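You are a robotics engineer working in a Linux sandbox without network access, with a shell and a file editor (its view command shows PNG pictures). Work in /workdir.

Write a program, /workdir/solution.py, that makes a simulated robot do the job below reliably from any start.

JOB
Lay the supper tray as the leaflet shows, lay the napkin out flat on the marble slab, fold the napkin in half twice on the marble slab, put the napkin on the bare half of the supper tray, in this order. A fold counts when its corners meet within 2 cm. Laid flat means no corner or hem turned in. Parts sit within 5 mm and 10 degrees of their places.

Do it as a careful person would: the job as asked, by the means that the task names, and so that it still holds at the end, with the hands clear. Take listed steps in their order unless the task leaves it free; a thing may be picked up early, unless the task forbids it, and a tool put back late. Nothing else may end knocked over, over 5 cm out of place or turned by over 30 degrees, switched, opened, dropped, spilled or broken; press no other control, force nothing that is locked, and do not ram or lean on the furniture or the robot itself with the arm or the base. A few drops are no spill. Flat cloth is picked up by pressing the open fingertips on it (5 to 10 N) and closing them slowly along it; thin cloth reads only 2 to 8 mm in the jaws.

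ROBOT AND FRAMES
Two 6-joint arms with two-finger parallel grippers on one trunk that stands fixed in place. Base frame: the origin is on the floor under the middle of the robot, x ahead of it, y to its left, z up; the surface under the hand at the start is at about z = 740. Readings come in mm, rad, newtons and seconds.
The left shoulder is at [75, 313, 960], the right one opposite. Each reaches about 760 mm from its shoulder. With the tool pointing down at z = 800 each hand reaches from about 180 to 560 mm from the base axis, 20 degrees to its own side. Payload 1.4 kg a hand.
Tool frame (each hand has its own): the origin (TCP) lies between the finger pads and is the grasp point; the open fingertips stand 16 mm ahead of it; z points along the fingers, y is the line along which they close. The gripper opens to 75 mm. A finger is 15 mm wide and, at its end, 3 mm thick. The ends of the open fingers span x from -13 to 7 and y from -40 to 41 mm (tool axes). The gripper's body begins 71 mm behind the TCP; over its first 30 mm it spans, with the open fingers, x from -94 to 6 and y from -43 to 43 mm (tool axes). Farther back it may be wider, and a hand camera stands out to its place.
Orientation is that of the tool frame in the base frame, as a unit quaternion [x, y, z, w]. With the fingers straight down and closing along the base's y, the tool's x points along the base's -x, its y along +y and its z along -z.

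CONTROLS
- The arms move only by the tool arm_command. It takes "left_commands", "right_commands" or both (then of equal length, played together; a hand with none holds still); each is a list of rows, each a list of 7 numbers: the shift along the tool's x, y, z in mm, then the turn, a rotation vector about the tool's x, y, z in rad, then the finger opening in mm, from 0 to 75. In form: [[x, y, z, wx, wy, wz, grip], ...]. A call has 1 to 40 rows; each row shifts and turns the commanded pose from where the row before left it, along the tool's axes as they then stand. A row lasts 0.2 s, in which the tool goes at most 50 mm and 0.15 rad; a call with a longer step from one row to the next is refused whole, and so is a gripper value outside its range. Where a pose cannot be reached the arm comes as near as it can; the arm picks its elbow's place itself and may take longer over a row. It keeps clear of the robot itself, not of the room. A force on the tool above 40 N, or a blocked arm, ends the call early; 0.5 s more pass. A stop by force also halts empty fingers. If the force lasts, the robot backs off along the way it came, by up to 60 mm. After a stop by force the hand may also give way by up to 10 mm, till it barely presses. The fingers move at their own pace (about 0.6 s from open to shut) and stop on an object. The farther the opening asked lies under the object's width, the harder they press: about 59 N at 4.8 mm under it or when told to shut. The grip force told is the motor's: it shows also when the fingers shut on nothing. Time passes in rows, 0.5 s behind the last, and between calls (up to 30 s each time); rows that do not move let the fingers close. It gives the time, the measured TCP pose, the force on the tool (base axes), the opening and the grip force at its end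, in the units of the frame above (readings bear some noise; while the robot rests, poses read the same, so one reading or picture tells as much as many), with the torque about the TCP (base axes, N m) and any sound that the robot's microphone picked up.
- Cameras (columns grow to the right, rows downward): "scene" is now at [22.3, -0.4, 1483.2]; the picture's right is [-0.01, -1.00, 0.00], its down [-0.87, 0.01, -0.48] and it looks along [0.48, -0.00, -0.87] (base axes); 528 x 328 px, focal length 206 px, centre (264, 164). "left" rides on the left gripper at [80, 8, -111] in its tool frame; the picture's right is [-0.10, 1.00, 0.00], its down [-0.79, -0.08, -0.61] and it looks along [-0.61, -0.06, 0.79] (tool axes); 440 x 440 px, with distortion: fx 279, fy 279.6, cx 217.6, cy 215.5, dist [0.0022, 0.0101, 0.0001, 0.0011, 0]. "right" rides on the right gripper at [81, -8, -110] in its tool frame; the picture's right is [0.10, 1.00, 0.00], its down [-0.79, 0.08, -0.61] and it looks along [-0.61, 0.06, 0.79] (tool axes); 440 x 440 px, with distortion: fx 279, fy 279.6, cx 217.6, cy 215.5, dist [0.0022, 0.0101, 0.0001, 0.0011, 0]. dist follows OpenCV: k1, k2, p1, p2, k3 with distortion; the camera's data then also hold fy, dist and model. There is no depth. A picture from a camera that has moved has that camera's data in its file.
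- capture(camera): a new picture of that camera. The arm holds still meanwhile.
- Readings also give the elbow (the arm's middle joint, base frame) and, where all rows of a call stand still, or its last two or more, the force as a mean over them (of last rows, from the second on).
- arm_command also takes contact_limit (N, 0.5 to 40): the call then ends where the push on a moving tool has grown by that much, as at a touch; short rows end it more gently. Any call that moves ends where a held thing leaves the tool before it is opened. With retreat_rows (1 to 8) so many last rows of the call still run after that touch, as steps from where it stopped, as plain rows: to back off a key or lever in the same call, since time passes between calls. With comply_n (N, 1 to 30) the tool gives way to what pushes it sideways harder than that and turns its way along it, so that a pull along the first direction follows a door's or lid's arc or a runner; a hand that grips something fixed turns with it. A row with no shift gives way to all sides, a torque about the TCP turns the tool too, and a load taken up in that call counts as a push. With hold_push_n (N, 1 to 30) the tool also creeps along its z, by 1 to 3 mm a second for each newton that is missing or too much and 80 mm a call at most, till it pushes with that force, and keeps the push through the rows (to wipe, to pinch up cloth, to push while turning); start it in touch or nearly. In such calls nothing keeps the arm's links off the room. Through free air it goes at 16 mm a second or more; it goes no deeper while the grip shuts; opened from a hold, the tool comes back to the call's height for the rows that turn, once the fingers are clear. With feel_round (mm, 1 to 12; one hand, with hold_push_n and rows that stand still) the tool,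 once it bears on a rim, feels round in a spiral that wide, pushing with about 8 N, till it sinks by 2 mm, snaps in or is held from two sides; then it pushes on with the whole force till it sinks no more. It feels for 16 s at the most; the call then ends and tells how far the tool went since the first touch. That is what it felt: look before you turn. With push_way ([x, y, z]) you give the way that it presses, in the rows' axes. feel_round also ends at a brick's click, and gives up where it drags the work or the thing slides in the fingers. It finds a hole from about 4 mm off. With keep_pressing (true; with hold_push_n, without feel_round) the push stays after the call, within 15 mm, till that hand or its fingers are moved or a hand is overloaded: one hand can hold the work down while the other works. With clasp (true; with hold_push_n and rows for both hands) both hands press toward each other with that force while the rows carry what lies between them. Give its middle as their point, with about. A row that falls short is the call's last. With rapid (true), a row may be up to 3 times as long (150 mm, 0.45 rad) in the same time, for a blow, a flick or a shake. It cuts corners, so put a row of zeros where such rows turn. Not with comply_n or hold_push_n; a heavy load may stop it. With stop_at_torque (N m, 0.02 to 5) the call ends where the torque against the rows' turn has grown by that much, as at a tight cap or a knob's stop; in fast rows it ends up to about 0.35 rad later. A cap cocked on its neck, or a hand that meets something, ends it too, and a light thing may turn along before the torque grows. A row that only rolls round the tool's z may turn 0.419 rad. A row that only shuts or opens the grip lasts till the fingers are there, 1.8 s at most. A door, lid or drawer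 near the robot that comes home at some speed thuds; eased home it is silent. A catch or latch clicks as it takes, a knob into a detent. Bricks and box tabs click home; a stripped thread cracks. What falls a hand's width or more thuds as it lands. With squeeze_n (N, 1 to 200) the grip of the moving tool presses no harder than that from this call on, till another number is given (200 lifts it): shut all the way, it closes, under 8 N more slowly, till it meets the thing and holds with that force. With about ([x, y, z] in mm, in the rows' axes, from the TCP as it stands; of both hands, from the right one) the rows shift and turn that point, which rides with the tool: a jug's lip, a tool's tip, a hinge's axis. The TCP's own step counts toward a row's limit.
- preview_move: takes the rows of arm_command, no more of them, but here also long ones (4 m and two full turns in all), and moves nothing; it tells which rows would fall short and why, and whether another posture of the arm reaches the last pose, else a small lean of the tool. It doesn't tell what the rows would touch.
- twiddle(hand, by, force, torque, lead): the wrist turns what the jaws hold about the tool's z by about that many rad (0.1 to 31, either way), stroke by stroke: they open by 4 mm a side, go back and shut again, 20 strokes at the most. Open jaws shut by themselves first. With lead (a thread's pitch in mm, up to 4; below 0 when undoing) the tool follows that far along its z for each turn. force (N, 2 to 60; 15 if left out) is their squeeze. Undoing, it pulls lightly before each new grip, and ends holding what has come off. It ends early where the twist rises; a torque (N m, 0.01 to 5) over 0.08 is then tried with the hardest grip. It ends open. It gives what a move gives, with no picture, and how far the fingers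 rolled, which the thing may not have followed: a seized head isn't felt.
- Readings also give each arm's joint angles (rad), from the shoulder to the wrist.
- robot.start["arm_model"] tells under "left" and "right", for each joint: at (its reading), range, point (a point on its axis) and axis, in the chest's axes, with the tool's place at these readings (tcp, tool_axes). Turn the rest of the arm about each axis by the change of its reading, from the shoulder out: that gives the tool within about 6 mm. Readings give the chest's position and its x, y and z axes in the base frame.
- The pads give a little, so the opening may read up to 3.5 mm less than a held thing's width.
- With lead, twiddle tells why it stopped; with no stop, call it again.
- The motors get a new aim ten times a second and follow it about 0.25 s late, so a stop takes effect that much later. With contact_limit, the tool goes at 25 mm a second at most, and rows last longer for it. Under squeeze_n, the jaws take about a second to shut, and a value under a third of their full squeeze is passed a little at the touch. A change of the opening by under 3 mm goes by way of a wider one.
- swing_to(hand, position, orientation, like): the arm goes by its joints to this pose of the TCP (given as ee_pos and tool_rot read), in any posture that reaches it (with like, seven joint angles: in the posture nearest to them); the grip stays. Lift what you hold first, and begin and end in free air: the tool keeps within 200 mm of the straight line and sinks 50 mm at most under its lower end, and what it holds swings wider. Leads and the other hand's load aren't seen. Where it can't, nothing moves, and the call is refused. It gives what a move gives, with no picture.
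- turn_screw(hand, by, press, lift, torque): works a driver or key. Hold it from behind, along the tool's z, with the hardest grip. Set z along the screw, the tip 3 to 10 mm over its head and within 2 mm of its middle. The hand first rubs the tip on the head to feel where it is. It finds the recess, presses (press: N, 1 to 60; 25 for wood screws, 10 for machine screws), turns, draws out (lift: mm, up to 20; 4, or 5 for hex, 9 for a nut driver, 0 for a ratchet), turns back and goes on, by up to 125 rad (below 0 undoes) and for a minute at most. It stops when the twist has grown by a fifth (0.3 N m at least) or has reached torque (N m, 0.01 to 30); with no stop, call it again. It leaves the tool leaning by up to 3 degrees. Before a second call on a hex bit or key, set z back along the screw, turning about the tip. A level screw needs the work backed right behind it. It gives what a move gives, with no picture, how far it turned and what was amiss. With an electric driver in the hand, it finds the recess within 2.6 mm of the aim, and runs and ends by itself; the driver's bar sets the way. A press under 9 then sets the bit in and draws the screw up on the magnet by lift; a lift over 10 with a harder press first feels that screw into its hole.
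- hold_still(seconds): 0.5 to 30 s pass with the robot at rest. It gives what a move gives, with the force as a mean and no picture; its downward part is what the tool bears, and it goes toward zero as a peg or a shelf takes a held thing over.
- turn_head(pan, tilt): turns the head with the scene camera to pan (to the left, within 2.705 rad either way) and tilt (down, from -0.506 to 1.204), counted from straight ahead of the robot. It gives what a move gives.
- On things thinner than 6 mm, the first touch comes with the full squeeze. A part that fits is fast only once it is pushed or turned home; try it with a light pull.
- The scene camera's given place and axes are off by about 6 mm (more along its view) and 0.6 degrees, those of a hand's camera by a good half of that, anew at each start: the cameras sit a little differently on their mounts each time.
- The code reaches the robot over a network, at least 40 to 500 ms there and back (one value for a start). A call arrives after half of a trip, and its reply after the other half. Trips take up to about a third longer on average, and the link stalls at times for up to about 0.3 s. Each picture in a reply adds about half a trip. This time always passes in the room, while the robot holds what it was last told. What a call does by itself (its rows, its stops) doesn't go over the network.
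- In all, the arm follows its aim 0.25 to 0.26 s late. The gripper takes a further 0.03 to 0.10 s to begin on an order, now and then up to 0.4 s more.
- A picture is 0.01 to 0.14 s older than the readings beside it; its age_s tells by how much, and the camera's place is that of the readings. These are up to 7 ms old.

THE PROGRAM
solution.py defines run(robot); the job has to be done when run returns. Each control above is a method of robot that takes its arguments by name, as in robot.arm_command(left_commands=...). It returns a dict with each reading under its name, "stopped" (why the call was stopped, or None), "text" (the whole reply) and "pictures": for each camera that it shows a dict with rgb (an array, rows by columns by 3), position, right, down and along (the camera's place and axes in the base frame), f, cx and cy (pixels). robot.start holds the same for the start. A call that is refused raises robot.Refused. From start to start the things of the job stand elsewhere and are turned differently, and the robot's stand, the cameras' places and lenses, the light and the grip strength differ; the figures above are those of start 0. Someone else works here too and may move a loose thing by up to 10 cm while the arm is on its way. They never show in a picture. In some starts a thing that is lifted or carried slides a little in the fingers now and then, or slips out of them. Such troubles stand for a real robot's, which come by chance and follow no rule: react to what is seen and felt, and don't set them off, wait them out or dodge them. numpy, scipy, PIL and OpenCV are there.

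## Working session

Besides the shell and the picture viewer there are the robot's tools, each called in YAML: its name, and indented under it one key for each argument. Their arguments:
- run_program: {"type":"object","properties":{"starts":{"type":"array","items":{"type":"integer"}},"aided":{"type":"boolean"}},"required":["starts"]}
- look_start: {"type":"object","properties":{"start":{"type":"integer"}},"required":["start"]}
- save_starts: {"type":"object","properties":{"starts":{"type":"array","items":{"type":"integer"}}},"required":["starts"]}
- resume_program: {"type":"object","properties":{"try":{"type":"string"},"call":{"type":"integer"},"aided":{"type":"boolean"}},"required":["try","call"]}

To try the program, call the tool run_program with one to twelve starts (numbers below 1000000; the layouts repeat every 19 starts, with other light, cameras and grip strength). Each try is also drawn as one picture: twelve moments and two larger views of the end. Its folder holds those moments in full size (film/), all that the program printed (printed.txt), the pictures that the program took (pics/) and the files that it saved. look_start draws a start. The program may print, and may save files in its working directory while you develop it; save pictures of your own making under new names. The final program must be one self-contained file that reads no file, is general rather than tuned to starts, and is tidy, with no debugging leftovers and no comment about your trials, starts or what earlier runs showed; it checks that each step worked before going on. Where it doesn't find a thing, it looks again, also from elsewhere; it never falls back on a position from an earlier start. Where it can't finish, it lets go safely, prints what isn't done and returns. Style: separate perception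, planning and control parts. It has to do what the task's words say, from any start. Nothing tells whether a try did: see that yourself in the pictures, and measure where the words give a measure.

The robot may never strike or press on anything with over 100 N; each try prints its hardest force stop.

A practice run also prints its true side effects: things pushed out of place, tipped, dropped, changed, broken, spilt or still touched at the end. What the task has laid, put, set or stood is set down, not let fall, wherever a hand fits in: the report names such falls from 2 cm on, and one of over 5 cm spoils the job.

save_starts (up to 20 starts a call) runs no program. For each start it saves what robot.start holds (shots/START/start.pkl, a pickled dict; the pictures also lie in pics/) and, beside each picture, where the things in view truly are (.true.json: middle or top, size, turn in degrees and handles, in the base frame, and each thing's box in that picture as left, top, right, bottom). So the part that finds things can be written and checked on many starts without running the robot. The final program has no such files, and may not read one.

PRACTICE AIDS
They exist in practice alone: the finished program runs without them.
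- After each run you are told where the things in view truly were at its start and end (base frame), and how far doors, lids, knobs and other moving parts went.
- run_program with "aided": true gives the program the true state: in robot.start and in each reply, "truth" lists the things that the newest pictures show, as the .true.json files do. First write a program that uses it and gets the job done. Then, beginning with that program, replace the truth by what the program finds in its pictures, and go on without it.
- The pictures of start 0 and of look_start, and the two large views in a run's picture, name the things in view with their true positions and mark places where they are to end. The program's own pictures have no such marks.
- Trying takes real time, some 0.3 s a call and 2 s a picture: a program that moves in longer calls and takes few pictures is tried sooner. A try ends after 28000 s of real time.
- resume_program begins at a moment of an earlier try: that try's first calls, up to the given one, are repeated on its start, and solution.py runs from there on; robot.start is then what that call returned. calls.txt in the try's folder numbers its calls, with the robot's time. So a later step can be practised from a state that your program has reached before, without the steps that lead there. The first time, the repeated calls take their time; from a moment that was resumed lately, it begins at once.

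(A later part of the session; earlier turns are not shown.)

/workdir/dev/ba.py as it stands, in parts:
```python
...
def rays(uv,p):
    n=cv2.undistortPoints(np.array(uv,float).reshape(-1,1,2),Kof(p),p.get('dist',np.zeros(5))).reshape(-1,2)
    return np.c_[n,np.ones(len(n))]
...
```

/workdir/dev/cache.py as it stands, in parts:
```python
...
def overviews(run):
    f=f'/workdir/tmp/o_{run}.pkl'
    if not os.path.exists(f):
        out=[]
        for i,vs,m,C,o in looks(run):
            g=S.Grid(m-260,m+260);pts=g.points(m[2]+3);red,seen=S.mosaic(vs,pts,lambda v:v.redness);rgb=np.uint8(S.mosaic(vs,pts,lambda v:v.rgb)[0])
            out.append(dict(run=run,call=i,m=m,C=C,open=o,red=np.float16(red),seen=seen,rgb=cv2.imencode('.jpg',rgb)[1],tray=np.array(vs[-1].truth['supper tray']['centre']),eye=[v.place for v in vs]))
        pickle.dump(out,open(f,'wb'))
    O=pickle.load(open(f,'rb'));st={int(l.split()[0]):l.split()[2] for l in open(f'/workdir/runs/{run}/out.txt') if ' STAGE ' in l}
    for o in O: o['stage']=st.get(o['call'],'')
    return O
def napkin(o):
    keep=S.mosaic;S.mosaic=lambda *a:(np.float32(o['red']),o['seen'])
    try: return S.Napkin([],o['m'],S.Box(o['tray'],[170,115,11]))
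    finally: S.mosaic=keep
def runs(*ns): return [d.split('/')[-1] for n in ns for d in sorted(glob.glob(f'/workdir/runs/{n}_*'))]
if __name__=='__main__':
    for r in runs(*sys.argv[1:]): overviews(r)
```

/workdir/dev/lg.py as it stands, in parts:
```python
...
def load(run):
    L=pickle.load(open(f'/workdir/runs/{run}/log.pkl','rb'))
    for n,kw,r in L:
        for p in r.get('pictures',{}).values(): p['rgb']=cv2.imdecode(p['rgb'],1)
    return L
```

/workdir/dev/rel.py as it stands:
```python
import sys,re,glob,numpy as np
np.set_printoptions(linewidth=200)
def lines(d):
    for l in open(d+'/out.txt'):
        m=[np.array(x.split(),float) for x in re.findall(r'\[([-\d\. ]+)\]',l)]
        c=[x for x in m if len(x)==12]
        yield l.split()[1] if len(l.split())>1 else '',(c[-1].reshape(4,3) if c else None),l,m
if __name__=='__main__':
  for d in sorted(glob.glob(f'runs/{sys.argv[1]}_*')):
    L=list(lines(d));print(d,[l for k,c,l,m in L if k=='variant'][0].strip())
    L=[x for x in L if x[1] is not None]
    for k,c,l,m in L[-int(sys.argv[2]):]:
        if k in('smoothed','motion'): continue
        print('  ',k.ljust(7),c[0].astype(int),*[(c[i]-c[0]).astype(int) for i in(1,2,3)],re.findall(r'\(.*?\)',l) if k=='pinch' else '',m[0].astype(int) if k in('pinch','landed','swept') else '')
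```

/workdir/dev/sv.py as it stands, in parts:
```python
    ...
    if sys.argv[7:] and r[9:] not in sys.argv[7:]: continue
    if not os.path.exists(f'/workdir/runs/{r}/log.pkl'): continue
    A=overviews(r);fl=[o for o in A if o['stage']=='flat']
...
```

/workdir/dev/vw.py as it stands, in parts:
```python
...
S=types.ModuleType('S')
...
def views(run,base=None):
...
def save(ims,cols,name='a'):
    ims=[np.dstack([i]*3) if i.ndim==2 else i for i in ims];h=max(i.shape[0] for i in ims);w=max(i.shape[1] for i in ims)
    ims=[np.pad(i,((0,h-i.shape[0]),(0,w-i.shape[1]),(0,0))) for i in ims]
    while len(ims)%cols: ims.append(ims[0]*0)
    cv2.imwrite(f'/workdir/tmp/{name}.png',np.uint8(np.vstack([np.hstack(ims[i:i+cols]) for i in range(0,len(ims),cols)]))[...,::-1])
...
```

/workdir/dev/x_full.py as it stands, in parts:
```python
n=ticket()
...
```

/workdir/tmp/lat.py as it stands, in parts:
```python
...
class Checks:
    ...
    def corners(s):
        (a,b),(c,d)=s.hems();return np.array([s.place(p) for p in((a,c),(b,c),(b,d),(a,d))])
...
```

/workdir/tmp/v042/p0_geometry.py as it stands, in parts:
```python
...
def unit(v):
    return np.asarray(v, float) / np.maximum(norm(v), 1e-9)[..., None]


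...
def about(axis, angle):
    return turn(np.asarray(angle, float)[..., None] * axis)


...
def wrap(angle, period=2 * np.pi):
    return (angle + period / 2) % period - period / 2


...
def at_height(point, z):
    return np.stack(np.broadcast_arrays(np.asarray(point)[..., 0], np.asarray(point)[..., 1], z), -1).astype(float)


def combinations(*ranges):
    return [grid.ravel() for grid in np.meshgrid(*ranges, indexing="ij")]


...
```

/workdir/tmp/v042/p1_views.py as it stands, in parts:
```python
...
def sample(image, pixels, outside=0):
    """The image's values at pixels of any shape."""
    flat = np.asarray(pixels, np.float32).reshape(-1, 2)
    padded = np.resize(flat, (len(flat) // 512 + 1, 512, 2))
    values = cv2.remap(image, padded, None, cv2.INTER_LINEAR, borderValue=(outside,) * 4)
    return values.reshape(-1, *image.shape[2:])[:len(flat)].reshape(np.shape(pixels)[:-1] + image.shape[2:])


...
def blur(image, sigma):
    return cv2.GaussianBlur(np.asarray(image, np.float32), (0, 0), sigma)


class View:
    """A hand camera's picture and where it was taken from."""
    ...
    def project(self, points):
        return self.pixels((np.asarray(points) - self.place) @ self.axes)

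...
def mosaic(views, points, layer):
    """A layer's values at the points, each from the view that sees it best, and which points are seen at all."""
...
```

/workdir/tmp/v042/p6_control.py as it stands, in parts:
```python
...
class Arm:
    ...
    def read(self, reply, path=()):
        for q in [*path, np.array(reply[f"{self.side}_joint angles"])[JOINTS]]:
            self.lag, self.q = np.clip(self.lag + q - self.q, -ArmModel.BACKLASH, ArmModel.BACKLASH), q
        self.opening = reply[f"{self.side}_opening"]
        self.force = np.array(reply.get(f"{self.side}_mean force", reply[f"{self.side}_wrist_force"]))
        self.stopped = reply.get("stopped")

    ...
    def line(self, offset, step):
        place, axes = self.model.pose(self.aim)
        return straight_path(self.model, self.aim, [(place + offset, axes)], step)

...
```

```bash
cd /workdir && sed -n 1,135p dev/p0_geometry.py; cat dev/p4_planning.py | sed -n 60,127p
```

```text
"""Lays the supper tray, then flattens the napkin, folds it twice and puts it on the tray.

Parts: geometry, perception, planning, control and the job. Lengths are in mm, angles in rad."""

from contextlib import suppress
from functools import cached_property, reduce

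import cv2
import numpy as np
from scipy import ndimage
from scipy.sparse.csgraph import dijkstra
from scipy.spatial.transform import Rotation

# ======================================================================================
# Geometry
# ======================================================================================

TABLE_Z = 740.0
JOINTS = [0, 1, 3, 4, 5, 6]          # the third of the seven readings is no joint
UP = np.array([0.0, 0.0, 1.0])


class Trouble(Exception):
    """A step could not be done as planned."""


def norm(v):
    return np.sqrt(np.einsum("...i,...i", v, v))


def unit(v):
    return np.asarray(v, float) / np.maximum(norm(v), 1e-9)[..., None]


def turn(vector):
    """Rotation matrices of rotation vectors."""
    vector = np.asarray(vector, float)
    return Rotation.from_rotvec(vector.reshape(-1, 3)).as_matrix().reshape(vector.shape + (3,))


def turn_vector(matrix):
    return Rotation.from_matrix(matrix.reshape(-1, 3, 3)).as_rotvec().reshape(matrix.shape[:-1])


def about(axis, angle):
    return turn(np.asarray(angle, float)[..., None] * axis)


def apply(matrix, vector):
    return (matrix @ np.asarray(vector, float)[..., None])[..., 0]


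def compose(outer, inner):
    """A pose is a place and axes."""
    return outer[0] + outer[1] @ inner[0], outer[1] @ inner[1]


def inverse(pose):
    return -pose[0] @ pose[1], pose[1].T


def wrap(angle, period=2 * np.pi):
    return (angle + period / 2) % period - period / 2


def heading(v):
    return np.arctan2(np.asarray(v)[..., 1], np.asarray(v)[..., 0])


def way(angle):
    return np.stack([np.cos(angle), np.sin(angle), np.zeros_like(angle)], -1)


def at_height(point, z):
    return np.stack(np.broadcast_arrays(np.asarray(point)[..., 0], np.asarray(point)[..., 1], z), -1).astype(float)


def combinations(*ranges):
    return [grid.ravel() for grid in np.meshgrid(*ranges, indexing="ij")]


def resample(rows, marks, count):
    """So many rows, evenly spaced by their rising marks."""
    return np.array([np.interp(np.linspace(marks[0], marks[-1], count), marks, column) for column in rows.T]).T


def tool_axes(yaw, tilt=0.0):
    """Fingers down, the hand's back toward the heading yaw, the tips swung that way by tilt."""
    return about(UP, yaw) @ about([0, 1, 0], np.pi - np.asarray(tilt))


def camera_axes(picture):
    return turn(turn_vector(np.array([picture["right"], picture["down"], picture["along"]]).T))


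class Kinematics:
    """One arm's joints, from the model that the robot gives. All methods take arrays of poses too."""

    MARGIN = 0.09
    LEVEL = np.array([0, 0, np.pi / 2, 0, np.pi / 2, 0])    # the posture with the tool pointing along x

    def __init__(self, start, side):
        model = start["arm_model"][side]
        chest, origin = np.array(start["chest axes"]).T, np.array(start["chest position"])
        self.at = np.array(model["at"])[JOINTS]
        limits = np.array(model["range"])[JOINTS]
        self.low, self.high = limits[:, 0] + self.MARGIN, limits[:, 1] - self.MARGIN
        self.points = np.array(model["point"])[JOINTS] @ chest.T + origin
        self.axes = unit(np.array(model["axis"])[JOINTS] @ chest.T)
        self.tcp = chest @ model["tcp"] + origin
        self.tool = turn(turn_vector(chest @ np.array(model["tool_axes"]).T))
        self.base = self.points[0]
        self.level = self.chain(self.LEVEL)

    def chain(self, q):
        """The tool's place and axes, and each joint's point and axis."""
        steps = about(self.axes, q - self.at)
        rot, shift, points, axes = np.eye(3) + 0 * steps[..., 0, :, :], 0.0, [], []
        for joint, (point, axis) in enumerate(zip(self.points, self.axes)):
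            points.append(rot @ point + shift)
            axes.append(rot @ axis)
            rot = rot @ steps[..., joint, :, :]
            shift = points[-1] - rot @ point
        return rot @ self.tcp + shift, rot @ self.tool, np.stack(points, -2), np.stack(axes, -2)

    def pose(self, q):
        return self.chain(q)[:2]

    def bearing(self, point):
        return heading(np.asarray(point)[..., :2] - self.base[:2])

    def solve(self, place, axes):
        """Joint angles for a pose with the elbow up, whatever the joints' limits; NaN if it is too far."""
        tcp, tool, points, joint_axes = self.level
        wrist0 = at_height(points[4], points[5, 2])

def joint_path(model, stops, step):
    path = []
    for start, end in zip(stops, stops[1:]):
        places, axes = model.pose(np.linspace(start, end, 6))
        spins = turn_vector(np.swapaxes(axes[:-1], 1, 2) @ axes[1:])
        length = 5 * max(norm(np.diff(places, axis=0)).max(), 330 * norm(spins).max())
        path += list(np.linspace(start, end, int(length / step) + 2)[1:])


def free_path(model, start, end, room, step, margin=12.0):
    """A path that keeps the margin, by way of higher poses if need be. room(q) gives the clearance."""
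    ends, axes = model.pose(np.array([start, end]))
    limits = room(np.array([start, end])) - 1.5

    def free(q):
        needed = (limits + 0.1 * norm(model.pose(q)[0][:, None] - ends)).min(1)
        return room(q) >= np.minimum(margin, needed)

    if limits[1] < -8:
        raise Trouble("the goal of a move is taken up")
    if free(joint_path(model, [start, end], 15)).all():
        return list(joint_path(model, [start, end], step))
    which, up, back = combinations([0, 1], [0, 40, 90, 150], [0, 50, 110])
    raised = ends[which] + np.outer(up, UP) - back[:, None] * way(model.kin.bearing(ends[which])), axes[which]
    bearing, radius, roll = combinations(np.radians(np.arange(-100, 101, 20)), [260, 360], [-1.3, 0, 1.3])
    high = at_height(model.kin.base + radius[:, None] * way(bearing), 970), tool_axes(bearing + roll)
    q, good = model.solve(*[np.concatenate(part) for part in zip(raised, high)])
    stops = np.vstack([start, end, q[good][free(q[good])]])
    lengths = np.abs((stops[:, None] - stops) * [1.3, 1.3, 1, 1, 1, 1]).max(-1) + 0.05
    checked = set()
    for _ in range(400):
        before = dijkstra(lengths, indices=1, return_predecessors=True)[1]
        if before[0] < 0:
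            break
        route = [0]
        while route[-1] != 1:
            route.append(before[route[-1]])
        for a, b in set(zip(route, route[1:])) - checked:
            if not free(joint_path(model, stops[[a, b]], 15)).all():
                lengths[a, b] = lengths[b, a] = 0
                break
            checked.add((a, b))
        else:
            return list(joint_path(model, stops[route], step))
    raise Trouble("no free path")


def plan_view(example, now, points, unseen, distance, room):
    """Motor angles, best first, from which the camera sees many of the unseen points steeply, and what each sees."""
    model, middle = example.model, points[unseen].mean(0)
    yaw, tilt, aside, far, row = combinations(np.radians(np.arange(0, 360, 20.0)), np.radians(np.arange(-30, 46, 15.0)),
                                              [-0.4, 0, 0.4], distance * np.array([0.85, 1, 1.2]), [-0.45, -0.25])
    offset, mount = model.mount()
    axes = about(way(yaw), aside) @ tool_axes(yaw, tilt)
    rays = apply(axes @ mount, unit(np.c_[0 * row, row, 1 + 0 * row]))
    q, good = model.solve(middle - far[:, None] * rays - axes @ offset, axes)
    q, far = q[good], far[good]
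    place, axes = model.camera(q)
    rays = points - place[:, None]
    steep = -rays[..., 2] / norm(rays)
    frame = np.pad(example.free(14)[14:-14, 14:-14], 14)
    sees = (sample(frame, example.pixels(rays @ axes)) > 0) & (steep > 0.55)
    merit = (sees * steep)[:, unseen].mean(1) + 0.2 * (sees * steep).mean(1)
    order = np.argsort(0.07 * np.abs(q - now).max(1) + 0.2 * np.abs(far / distance - 1) - merit)[:300]
    order = order[room(q[order]) > 14]
    return q[order], sees[order]
```

```bash
cd /workdir/dev && sed -n '/STAGE flat/,/STAGE fold1/p' ../runs/035_start102/out.txt | cut -c1-150; sed -n '/STAGE flat/,$p' ../runs/042_start126/out.txt | cut -c1-150
cat > land.py <<'E'
# cache of in-hand views of the folds
from cache import *
from rel import lines
import copy
def folds(run):
    f=f'/workdir/tmp/l_{run}.pkl'
    if not os.path.exists(f):
        V=views(run);I=None;E=[]
        for k,c,l,m in lines('/workdir/runs/'+run):
            if c is not None: C=c
            if k=='STAGE' and 'flat' in l: I=np.argsort(np.arctan2(*(C-C.mean(0))[:,1::-1].T)%(2*np.pi))
            if I is None: continue
            if k=='pinch': E.append(dict(n=len(m[0])//3,watch=[],run=run,call=int(l.split()[0])))
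            if E and k=='watch':
                i=int(l.split()[0]);E[-1]['watch'].append(([{a:b for a,b in V[j].__dict__.items() if a in('rgb','matrix','dist','opening','tool','place','axes','q')}|dict(white=V[j].model.white) for j in range(i-E[-1]['n']+1,i+1)],C[I]+[0,0,740],m[1].reshape(-1,3) if len(m)>2 else 0))
            elif E and k in('pinch','landed','opened','risen','smoothed','LOOK'): E[-1].setdefault(k,C[I]+[0,0,740])
        pickle.dump([e for e in E if 'opened' in e],open(f,'wb'))
    E=pickle.load(open(f,'rb'))
    for e in E:
        for w in e['watch']:
            for i,d in enumerate(w[0]):
                v=w[0][i]=S.View.__new__(S.View);v.__dict__=d;lg=np.log(S.blur(v.rgb,.7)+6);v.redness=lg@np.float32([1,-2,1])
    return E
def allfolds(n,*ns):
    for r in runs(*ns):
        if os.path.exists(f'/workdir/runs/{r}/log.pkl') and 'watch' in open(f'/workdir/runs/{r}/out.txt').read():
            for e in folds(r):
                if e['n']==n: yield e
if __name__=='__main__':
    ims=[]
    for e in allfolds(2,*sys.argv[2:]):
        vs,C,t=e['watch'][-1];y=S.unit((C[0]-C[3])*[1,1,0]);x=np.cross(y,S.UP);h=int(sys.argv[1])
        a,b=np.mgrid[25:-185:-1,(35,125)[h]:(-125,-35)[h]:-1];o=S.at_height(C[(0,3)[h]],748)
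        im=S.sample(vs[h].rgb,vs[h].project(o+a[...,None]*x+b[...,None]*y));im=np.uint8(np.clip(im*(200/np.percentile(im,95)),0,255))
        F=e['LOOK'];d=(F[1]-F[0],F[2]-F[3])[h];im=cv2.resize(im,None,fx=1.3,fy=1.3)
        for k in(25,25+144): cv2.line(im,(190 if h else 0,int(k*1.3)),(208 if h else 18,int(k*1.3)),(0,0,255))
        cv2.putText(im,f"{e['run'][9:]} {d@x:.0f},{d@y:.0f} t{(t[h]-o)@x:.0f}",(2,14),0,.5,(0,0,255));ims.append((d@x,im))
    save([i for _,i in sorted(ims,key=lambda a:a[0])],8)
E
python3 land.py 1 035 036 042
```

```text
144 STAGE flat
151 pinch [(1.8, 94, -4), (1.8, 90, 4)] [269 403  11 284 155  10] [528 437   2 269 415  24 286 131  26 546 150  13] 0.93 767.0
154 watch [191. 198.] [464 432   2 267 423 153 290 127 150 478 147  13] [268 411 140 286 152 139]
157 watch [54. 55.] [459 432   2 403 429  63 423 132  58 479 147  13] [403 418  50 424 161  52]
160 watch [26. 26.] [459 432   1 428 432  34 453 135  24 479 147  13] [428 420  20 452 164  17]
169 watch [22. 25.] [460 432   1 431 431  34 454 133  20 478 146  13] [431 422  21 455 161  13]
169 landed [431 422  21 455 161  13] [460 432   1 431 431  34 454 133  20 478 146  13] 0.5 774.0
170 opened [460 432   1 453 433   2 476 143   9 480 145  10] 0.5 757.0
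171 risen [460 432   1 453 433   2 477 142   9 480 145  10] 0.5 757.0
176 LOOK 0.51 [149 297 147 292] [ 2 10 17  7  2  6  3  2] [460 432   1 453 433   2 477 142   9 480 145  10] 0.5 757.0
176 STAGE fold1
376 STAGE flat
382 smoothed [552 336   9 268 362  11 246  80   1 516  59  22] 0.96 762.0
386 LOOK 0.99 [301 291 284 278] 144 [14 13  6  6  7  7  2  6] [552 336   9 268 362  11 246  80   1 516  59  22] 0.96 762.0
393 pinch [(1.9, 84, 0), (1.9, 85, 4)] [284 347  13 262  87  10] [547 338   8 283 360  30 264  85  10 510  60  23] 0.92 770.0
396 watch [ 1 -1 -9 -3] [282 355 140 264  86 139] [482 349   8 281 368 155 267  85 139 451  74  23] 0.69 895.0
399 watch [-1  2 -3 -2] [431 354  48 400  86  47] [484 349   8 430 366  64 400  85  46 448  75  22] 0.51 804.0
408 watch [  1   5 -12  12] [466 354  18 434  84  16] [488 349   8 466 363  34 436  82  16 455  68  15] 0.5 774.0
408 landed [466 354  18 434  84  16] -0.01 [488 349   8 466 363  34 436  82  16 455  68  15] 0.5 774.0
409 opened [489 349   2 489 352   4 451  82  23 455  69  15] 0.5 763.0
410 risen [489 349   2 489 352   4 451  82  23 455  69  15] 0.5 763.0
419 smoothed [486 351   2 483 354   3 457  74  15 458  68   8] 0.51 755.0
424 LOOK 0.5 [149 287 142 295] 72  [486 351   2 483 354   3 457  74  15 458  68   8] 0.51 755.0
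424 STAGE fold1
430 pinch [(3.5, -5, 0)] [390  98  13] [483 349   2 481 351   3 459  74  33 456  71  24] 0.48 773.0
432 watch [ 0 -4] [396 178  84] [483 349   2 481 351   3 466 150  97 456 138  84] 0.35 840.0
434 watch [ 0 -1] [403 301  47] [483 349   2 481 351   3 476 290  60 470 276  66] 0.26 806.0
439 watch [0 4] [409 331  20] [483 349   2 481 352   3 479 324  47 473 312  52] 0.26 792.0
439 landed [409 331  20] -0.82 [483 349   2 481 352   3 479 324  47 473 312  52] 0.26 792.0
440 opened [483 349   1 481 352   2 480 355   1 482 351   6] 0.26 768.0
441 risen [483 349   1 481 352   2 480 355   1 482 351   6] 0.26 768.0
445 LOOK 0.25 [158 144 145 141] 42  [483 349   1 481 352   2 480 355   1 482 351   6] 0.26 768.0
445 STAGE fold2
450 smoothed [497 374   1 495 377   1 495 380   1 498 377   2] 0.26 767.0
454 LOOK 0.25 [150 148 146 139] 42  [497 374   1 495 377   1 495 380   1 498 377   2] 0.26 767.0
454 STAGE ironed
460 pinch [(8.3, -4, 0)] [412 274  10] [497 386   1 494 389   1 494 392   1 498 382   5] 0.23 771.0
462 landed [ 293 -135   23] [0] [-0.  2.  3.] [372 -12   9 370 -10   9 370  -9  10 374 -22  14] 0.23 781.0
468 swept [ 293 -165   21] [372 -11   9 370 -10   9 370  -9  10 374 -21  13] 0.24 774.0
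473 LOOK 0.22 [130 138 141 132] 42  [372 -11   9 370 -10   9 370  -9  10 374 -21  13] 0.24 774.0
473 STAGE tray
473 END cup [ 0.7  1.8 -0.5] 0 145.0
473 END bottle [ 0.8 -0.6  0. ] 0 28.0
473 END shaker [0.9 0.1 0. ] 0 -25.0
473 END spoon [-0.3  0.5 -1. ] 0 -90.0
```

View /workdir/tmp/a.png

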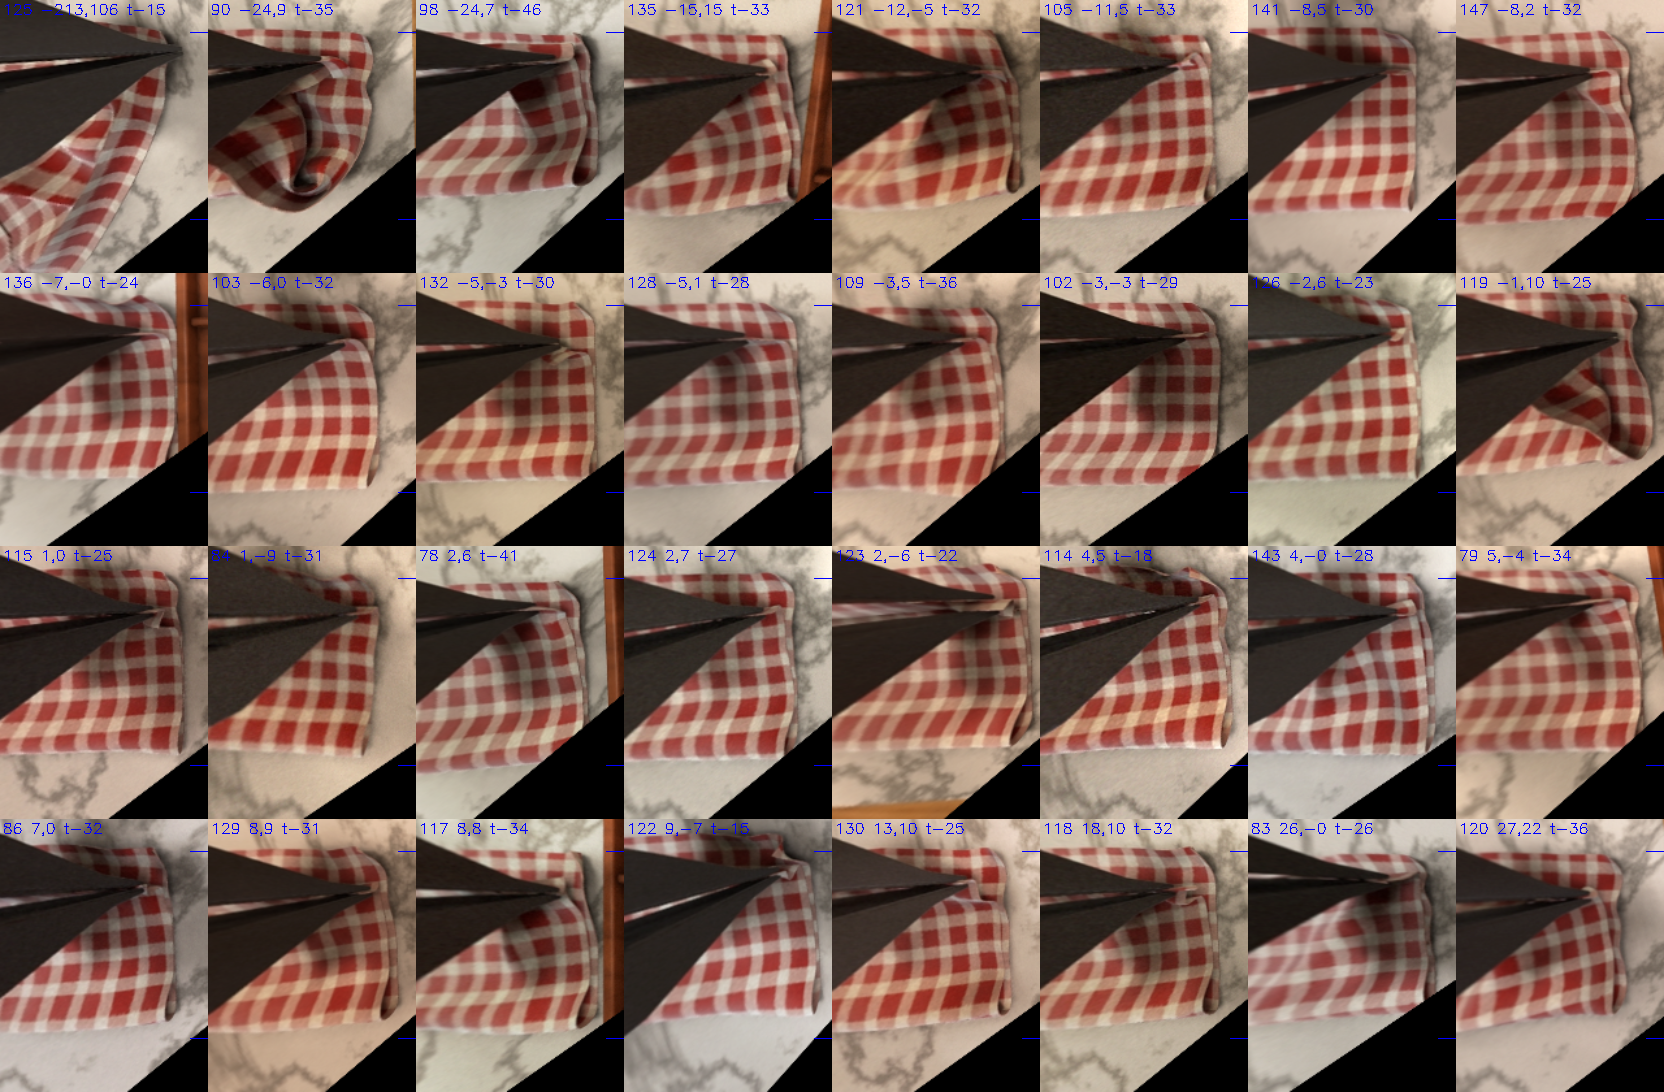

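```bash
cd /workdir/dev && python3 land.py 0 035 036 042
```

```text
(no output)
```

View /workdir/tmp/a.png

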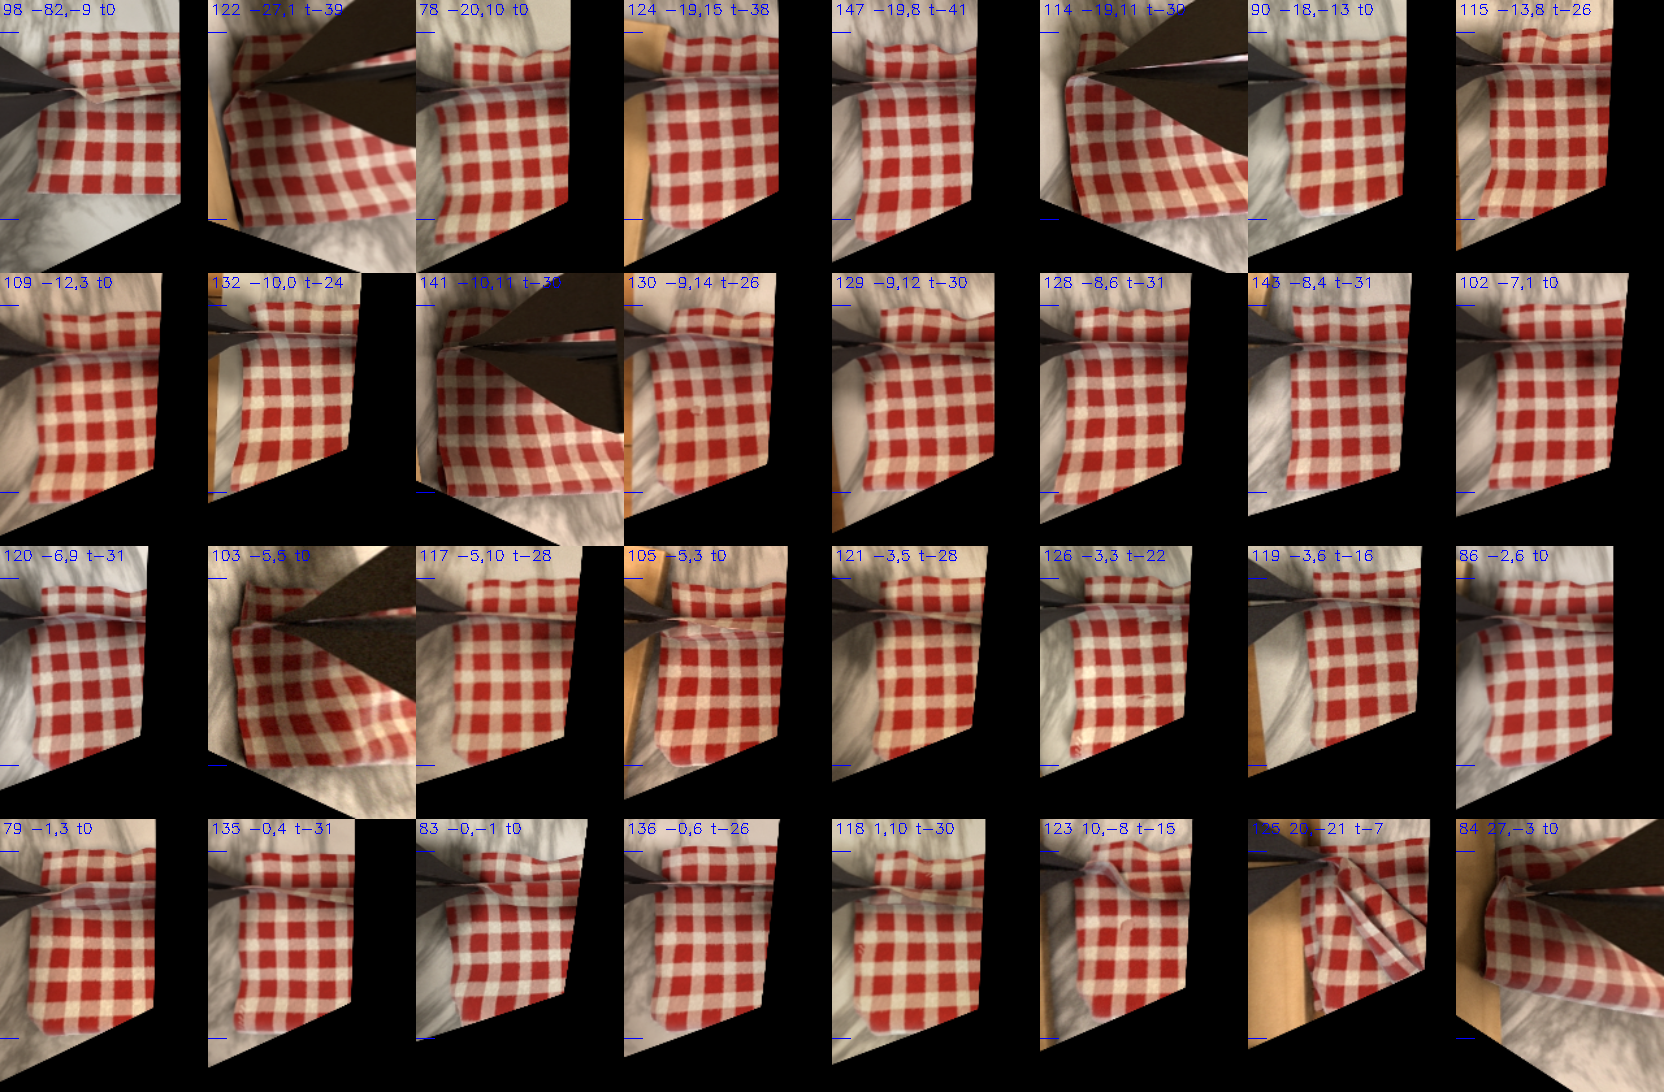

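```bash
cd /workdir/dev && cat > t_top.py <<'E'
from land import *
norm=S.norm;p=S.CHECK_PITCH
def top(v,x,y,side):
    tip=v.tool[0]+v.tool[1]@S.TIPS
    a,b=np.mgrid[-100:-25:1.5,5:85:1.5];pts=S.at_height(tip,748)+a[...,None]*x-side*b[...,None]*y
    red,seen=S.mosaic([v],pts,lambda v:v.redness-v.white[1]);red=np.clip(red,0,.8)
    seen&=cv2.morphologyEx(np.uint8(red>.3),cv2.MORPH_CLOSE,np.ones((17,17)))>0
    r=red[seen]-red[seen].mean();rays=pts[seen]-v.place
    z,sl,yaw=S.combinations(np.arange(0,26,1.5),np.arange(-.3,.31,.05),np.arange(-.2,.21,.025))
    o=S.at_height(tip-60*x-side*20*y,740+z);U=S.unit(S.about(S.UP,yaw)@x+sl[:,None]*S.UP);W=S.about(S.UP,yaw)@y;n=np.cross(U,W)
    t=((o-v.place)*n).sum(1)[:,None]/(n@rays.T)
    A=[(np.exp(2j*np.pi/p*(t*(E@rays.T)+((v.place-o)*E).sum(1)[:,None]))@r)/len(r)/r.std() for E in(U,W)]
    k=(abs(A[0])+abs(A[1])).argmax()
    c=o[k]+(np.angle(A[0][k])*U[k]+np.angle(A[1][k])*W[k])*p/2/np.pi
    # spine
    a,b=np.mgrid[-150:-50:1,5:45:1];pts=S.at_height(tip,748)+a[...,None]*x-side*b[...,None]*y
    red,seen=S.mosaic([v],pts,lambda v:v.redness-v.white[1]);sp=a[:,0][((red>.12)&seen).sum(1)>5].min(initial=0)
    return c,z[k],sl[k],yaw[k],abs(A[0][k]),abs(A[1][k]),tip+sp*x,tip
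R=[]
for e in allfolds(2,'035','036','042'):
    vs,C,t=e['watch'][-1];y=S.unit((C[0]-C[3])*[1,1,0]);x=np.cross(y,S.UP)
    N=napkin([o for o in overviews(e['run']) if o['call']<e['call']][-1]);near=N.weave.corners[0,0]
    for h in(0,1):
        o=C[(0,3)[h]];F=e['LOOK'];d=(F[1]-F[0],F[2]-F[3])[h]
        try: c,z,sl,yaw,a0,a1,sp,tip=top(vs[h],x,y,1-2*h)
        except Exception as ex: print(ex);continue
        hem=(c-o)@x-near*p;res=S.wrap(d@x-hem,p)
        R.append((h,d@x,f"{e['run'][9:]:>4}{'LR'[h]} err {d@x:4.0f},{d@y:3.0f} tip {(tip-o)@x:4.0f} pred {d@x-res:5.1f} res {res:5.1f} spine {(sp-o)@x:5.0f} stored {d@x-res-(tip-o)@x:3.0f} z {z:4.1f} sl {sl:5.2f} yaw {yaw:5.2f} A {a0:.2f} {a1:.2f} {near} zb {o[2]-740:.0f}"))
for r in sorted(R): print(r[2])
E
python3 t_top.py
```

```text
  98L err  -82, -9 tip  -45 pred -79.7 res  -1.9 spine  -124 stored -35 z 10.5 sl -0.25 yaw -0.00 A 0.42 0.43 -0.5 zb 2
 122L err  -27,  1 tip  -39 pred -36.4 res   9.2 spine  -148 stored   3 z  6.0 sl -0.20 yaw  0.10 A 0.44 0.41 -0.5 zb 10
  78L err  -20, 10 tip  -45 pred -23.8 res   3.5 spine  -161 stored  21 z  9.0 sl -0.05 yaw  0.07 A 0.45 0.43 -0.5 zb 2
 124L err  -19, 15 tip  -37 pred -16.1 res  -3.1 spine  -150 stored  21 z 12.0 sl -0.05 yaw  0.07 A 0.44 0.43 -0.5 zb 11
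 147L err  -19,  8 tip  -40 pred -22.2 res   3.4 spine  -157 stored  18 z  7.5 sl -0.15 yaw  0.05 A 0.45 0.41 -0.5 zb 9
 114L err  -19, 11 tip  -30 pred -12.0 res  -6.7 spine  -146 stored  18 z  4.5 sl -0.15 yaw  0.07 A 0.46 0.39 -0.5 zb 1
  90L err  -18,-13 tip  -37 pred -15.3 res  -2.5 spine  -139 stored  22 z  7.5 sl -0.30 yaw  0.10 A 0.40 0.45 -0.5 zb 4
 115L err  -13,  8 tip  -26 pred  -7.6 res  -5.6 spine  -143 stored  18 z  7.5 sl -0.05 yaw  0.02 A 0.45 0.42 -0.5 zb 10
 109L err  -12,  3 tip  -39 pred -15.6 res   3.4 spine  -151 stored  23 z  6.0 sl -0.15 yaw  0.07 A 0.44 0.43 -0.5 zb 2
 132L err  -10,  0 tip  -22 pred  -3.4 res  -6.6 spine  -132 stored  18 z 10.5 sl -0.05 yaw  0.02 A 0.45 0.41 -0.5 zb 7
 141L err  -10, 11 tip  -31 pred -11.7 res   2.2 spine  -147 stored  20 z  4.5 sl -0.15 yaw  0.02 A 0.46 0.39 -0.5 zb 3
 130L err   -9, 14 tip  -25 pred  -6.2 res  -2.6 spine  -146 stored  19 z  7.5 sl -0.15 yaw  0.10 A 0.45 0.41 -0.5 zb 1
 129L err   -9, 12 tip  -30 pred  -4.3 res  -4.4 spine  -142 stored  26 z  7.5 sl -0.05 yaw  0.07 A 0.44 0.42 -0.5 zb 3
 128L err   -8,  6 tip  -30 pred -12.9 res   5.1 spine  -150 stored  17 z  6.0 sl -0.15 yaw  0.05 A 0.45 0.42 -0.5 zb 7
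 143L err   -8,  4 tip  -31 pred  -4.9 res  -2.9 spine  -141 stored  26 z  7.5 sl -0.05 yaw  0.05 A 0.43 0.41 -0.5 zb 8
 102L err   -7,  1 tip  -29 pred  -5.8 res  -1.1 spine  -141 stored  23 z  6.0 sl -0.20 yaw  0.02 A 0.44 0.43 -0.5 zb 1
 120L err   -6,  9 tip  -31 pred  -5.9 res  -0.4 spine  -146 stored  25 z  9.0 sl -0.20 yaw  0.10 A 0.44 0.41 -0.5 zb 1
 103L err   -5,  5 tip  -34 pred  -3.6 res  -1.8 spine  -146 stored  31 z 13.5 sl -0.25 yaw  0.10 A 0.42 0.35 -0.5 zb 11
 117L err   -5, 10 tip  -28 pred  -5.6 res   0.6 spine  -142 stored  22 z  7.5 sl -0.15 yaw  0.02 A 0.45 0.41 -0.5 zb 1
 105L err   -5,  3 tip  -32 pred  -2.6 res  -2.3 spine  -142 stored  30 z  6.0 sl -0.20 yaw  0.02 A 0.43 0.43 -0.5 zb 1
 121L err   -3,  5 tip  -26 pred  -1.2 res  -2.2 spine  -136 stored  25 z 10.5 sl -0.15 yaw  0.05 A 0.45 0.40 -0.5 zb 1
 126L err   -3,  3 tip  -21 pred  -2.7 res  -0.6 spine  -132 stored  19 z  6.0 sl -0.05 yaw  0.05 A 0.46 0.40 -0.5 zb 8
 119L err   -3,  6 tip  -17 pred   5.5 res  -8.2 spine  -128 stored  22 z  7.5 sl -0.20 yaw  0.10 A 0.43 0.42 -0.5 zb 2
  86L err   -2,  6 tip  -31 pred  -2.9 res   0.9 spine  -143 stored  28 z  7.5 sl -0.20 yaw  0.07 A 0.43 0.43 -0.5 zb 7
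  79L err   -1,  3 tip  -33 pred  -0.7 res  -0.7 spine  -139 stored  32 z  9.0 sl -0.15 yaw -0.00 A 0.42 0.43 -0.5 zb 9
 135L err   -0,  4 tip  -29 pred  -1.1 res   0.6 spine  -139 stored  28 z  7.5 sl -0.00 yaw -0.00 A 0.43 0.42 -0.5 zb 5
  83L err   -0, -1 tip  -26 pred -10.3 res  10.2 spine  -126 stored  16 z  7.5 sl -0.20 yaw  0.02 A 0.42 0.43 -0.5 zb 4
 136L err   -0,  6 tip  -26 pred   3.4 res  -3.5 spine  -138 stored  29 z  9.0 sl -0.15 yaw  0.02 A 0.43 0.40 -0.5 zb 16
 118L err    1, 10 tip  -30 pred   3.7 res  -2.6 spine  -139 stored  33 z  7.5 sl -0.15 yaw  0.02 A 0.43 0.44 -0.5 zb 6
 123L err   10, -8 tip  -15 pred  16.9 res  -7.3 spine  -130 stored  32 z 12.0 sl -0.10 yaw -0.00 A 0.45 0.41 -0.5 zb 12
 125L err   20,-21 tip   -7 pred  16.6 res   3.2 spine  -119 stored  24 z 21.0 sl -0.00 yaw -0.08 A 0.23 0.28 -0.95 zb 12
  84L err   27, -3 tip  -31 pred  31.2 res  -4.3 spine  -114 stored  62 z 15.0 sl -0.05 yaw -0.15 A 0.40 0.39 -0.5 zb 13
 125R err -213,106 tip  -14 pred -207.0 res  -5.8 spine  -107 stored -193 z  0.0 sl -0.10 yaw -0.20 A 0.24 0.26 -0.95 zb 10
  90R err  -24,  9 tip  -23 pred -14.6 res  -9.6 spine  -138 stored   8 z 25.5 sl  0.10 yaw  0.20 A 0.23 0.12 -0.5 zb 8
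  98R err  -24,  7 tip  -22 pred -24.9 res   1.3 spine  -122 stored  -2 z 16.5 sl  0.10 yaw  0.05 A 0.36 0.20 -0.5 zb 13
 135R err  -15, 15 tip  -32 pred  -9.3 res  -5.9 spine  -134 stored  23 z  7.5 sl -0.15 yaw  0.17 A 0.42 0.31 -0.5 zb 15
 121R err  -12, -5 tip  -31 pred  -5.9 res  -5.7 spine  -129 stored  25 z 16.5 sl -0.15 yaw  0.20 A 0.38 0.26 -0.5 zb 18
 105R err  -11,  5 tip  -25 pred -10.6 res  -0.2 spine  -135 stored  14 z  1.5 sl -0.25 yaw  0.10 A 0.42 0.39 -0.5 zb 8
 141R err   -8,  5 tip  -29 pred  -2.8 res  -5.5 spine  -135 stored  27 z  0.0 sl -0.20 yaw  0.05 A 0.45 0.36 -0.5 zb 16
 147R err   -8,  2 tip  -32 pred  -8.8 res   0.9 spine  -144 stored  23 z  0.0 sl -0.15 yaw  0.10 A 0.46 0.32 -0.5 zb 11
 136R err   -7, -0 tip  -22 pred  -7.4 res   0.4 spine  -131 stored  14 z  4.5 sl -0.15 yaw  0.07 A 0.40 0.35 -0.5 zb 19
 103R err   -6,  0 tip  -24 pred -15.3 res   9.2 spine  -139 stored   9 z  1.5 sl -0.15 yaw  0.02 A 0.42 0.37 -0.5 zb 12
 132R err   -5, -3 tip  -30 pred   3.3 res  -8.4 spine  -134 stored  33 z  3.0 sl -0.15 yaw  0.05 A 0.45 0.34 -0.5 zb 10
 128R err   -5,  1 tip  -28 pred  -1.7 res  -3.3 spine  -137 stored  26 z  0.0 sl -0.15 yaw  0.07 A 0.46 0.31 -0.5 zb 13
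 109R err   -3,  5 tip  -26 pred   1.7 res  -5.0 spine  -144 stored  28 z  1.5 sl -0.10 yaw  0.12 A 0.46 0.34 -0.5 zb 14
 102R err   -3, -3 tip  -24 pred  -3.1 res  -0.1 spine  -137 stored  21 z  1.5 sl -0.10 yaw  0.02 A 0.46 0.32 -0.5 zb 13
 126R err   -2,  6 tip  -21 pred   8.2 res  -9.9 spine  -131 stored  29 z  3.0 sl -0.15 yaw  0.10 A 0.44 0.41 -0.5 zb 15
 119R err   -1, 10 tip  -24 pred   1.7 res  -2.8 spine  -122 stored  25 z  0.0 sl -0.10 yaw  0.15 A 0.26 0.19 -0.5 zb 15
 115R err    1,  0 tip  -25 pred   2.5 res  -1.5 spine  -132 stored  27 z  0.0 sl -0.15 yaw  0.05 A 0.46 0.35 -0.5 zb 12
  84R err    1, -9 tip  -26 pred   7.4 res  -6.0 spine  -135 stored  34 z  0.0 sl -0.20 yaw -0.05 A 0.42 0.42 -0.5 zb 17
  78R err    2,  6 tip  -23 pred  -5.8 res   7.5 spine  -144 stored  18 z  1.5 sl -0.10 yaw  0.12 A 0.45 0.35 -0.5 zb 17
 124R err    2,  7 tip  -26 pred   1.8 res   0.1 spine  -137 stored  28 z  0.0 sl -0.20 yaw  0.07 A 0.45 0.33 -0.5 zb 12
 123R err    2, -6 tip  -20 pred  -3.6 res   6.0 spine  -128 stored  17 z  3.0 sl -0.30 yaw  0.05 A 0.41 0.30 -0.5 zb 13
 114R err    4,  5 tip  -17 pred  10.5 res  -6.9 spine  -128 stored  28 z  0.0 sl -0.20 yaw  0.15 A 0.44 0.36 -0.5 zb 22
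 143R err    4, -0 tip  -28 pred  11.7 res  -7.7 spine  -134 stored  39 z  6.0 sl -0.15 yaw  0.12 A 0.41 0.34 -0.5 zb 15
  79R err    5, -4 tip  -17 pred   7.7 res  -2.9 spine  -131 stored  25 z  3.0 sl -0.10 yaw  0.07 A 0.46 0.29 -0.5 zb 13
  86R err    7,  0 tip  -26 pred  13.7 res  -6.7 spine  -132 stored  40 z  3.0 sl -0.25 yaw  0.10 A 0.41 0.41 -0.5 zb 16
 129R err    8,  9 tip  -30 pred  17.6 res  -9.8 spine  -132 stored  48 z  7.5 sl -0.25 yaw  0.15 A 0.42 0.33 -0.5 zb 19
 117R err    8,  8 tip  -33 pred   8.5 res  -0.5 spine  -138 stored  41 z  4.5 sl -0.25 yaw  0.12 A 0.42 0.25 -0.5 zb 14
 122R err    9, -7 tip  -14 pred  14.7 res  -5.8 spine  -123 stored  29 z  1.5 sl -0.15 yaw  0.12 A 0.48 0.37 -0.5 zb 19
 130R err   13, 10 tip  -24 pred  17.7 res  -4.6 spine  -131 stored  41 z  3.0 sl -0.30 yaw  0.15 A 0.43 0.36 -0.5 zb 13
 118R err   18, 10 tip  -30 pred  21.1 res  -3.1 spine  -126 stored  51 z  9.0 sl -0.25 yaw  0.12 A 0.45 0.29 -0.5 zb 17
  83R err   26, -0 tip  -23 pred  25.9 res   0.2 spine  -126 stored  49 z  7.5 sl -0.30 yaw  0.12 A 0.45 0.21 -0.5 zb 10
 120R err   27, 22 tip  -35 pred  30.0 res  -2.6 spine  -128 stored  65 z 10.5 sl -0.15 yaw  0.20 A 0.31 0.35 -0.5 zb 10
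```

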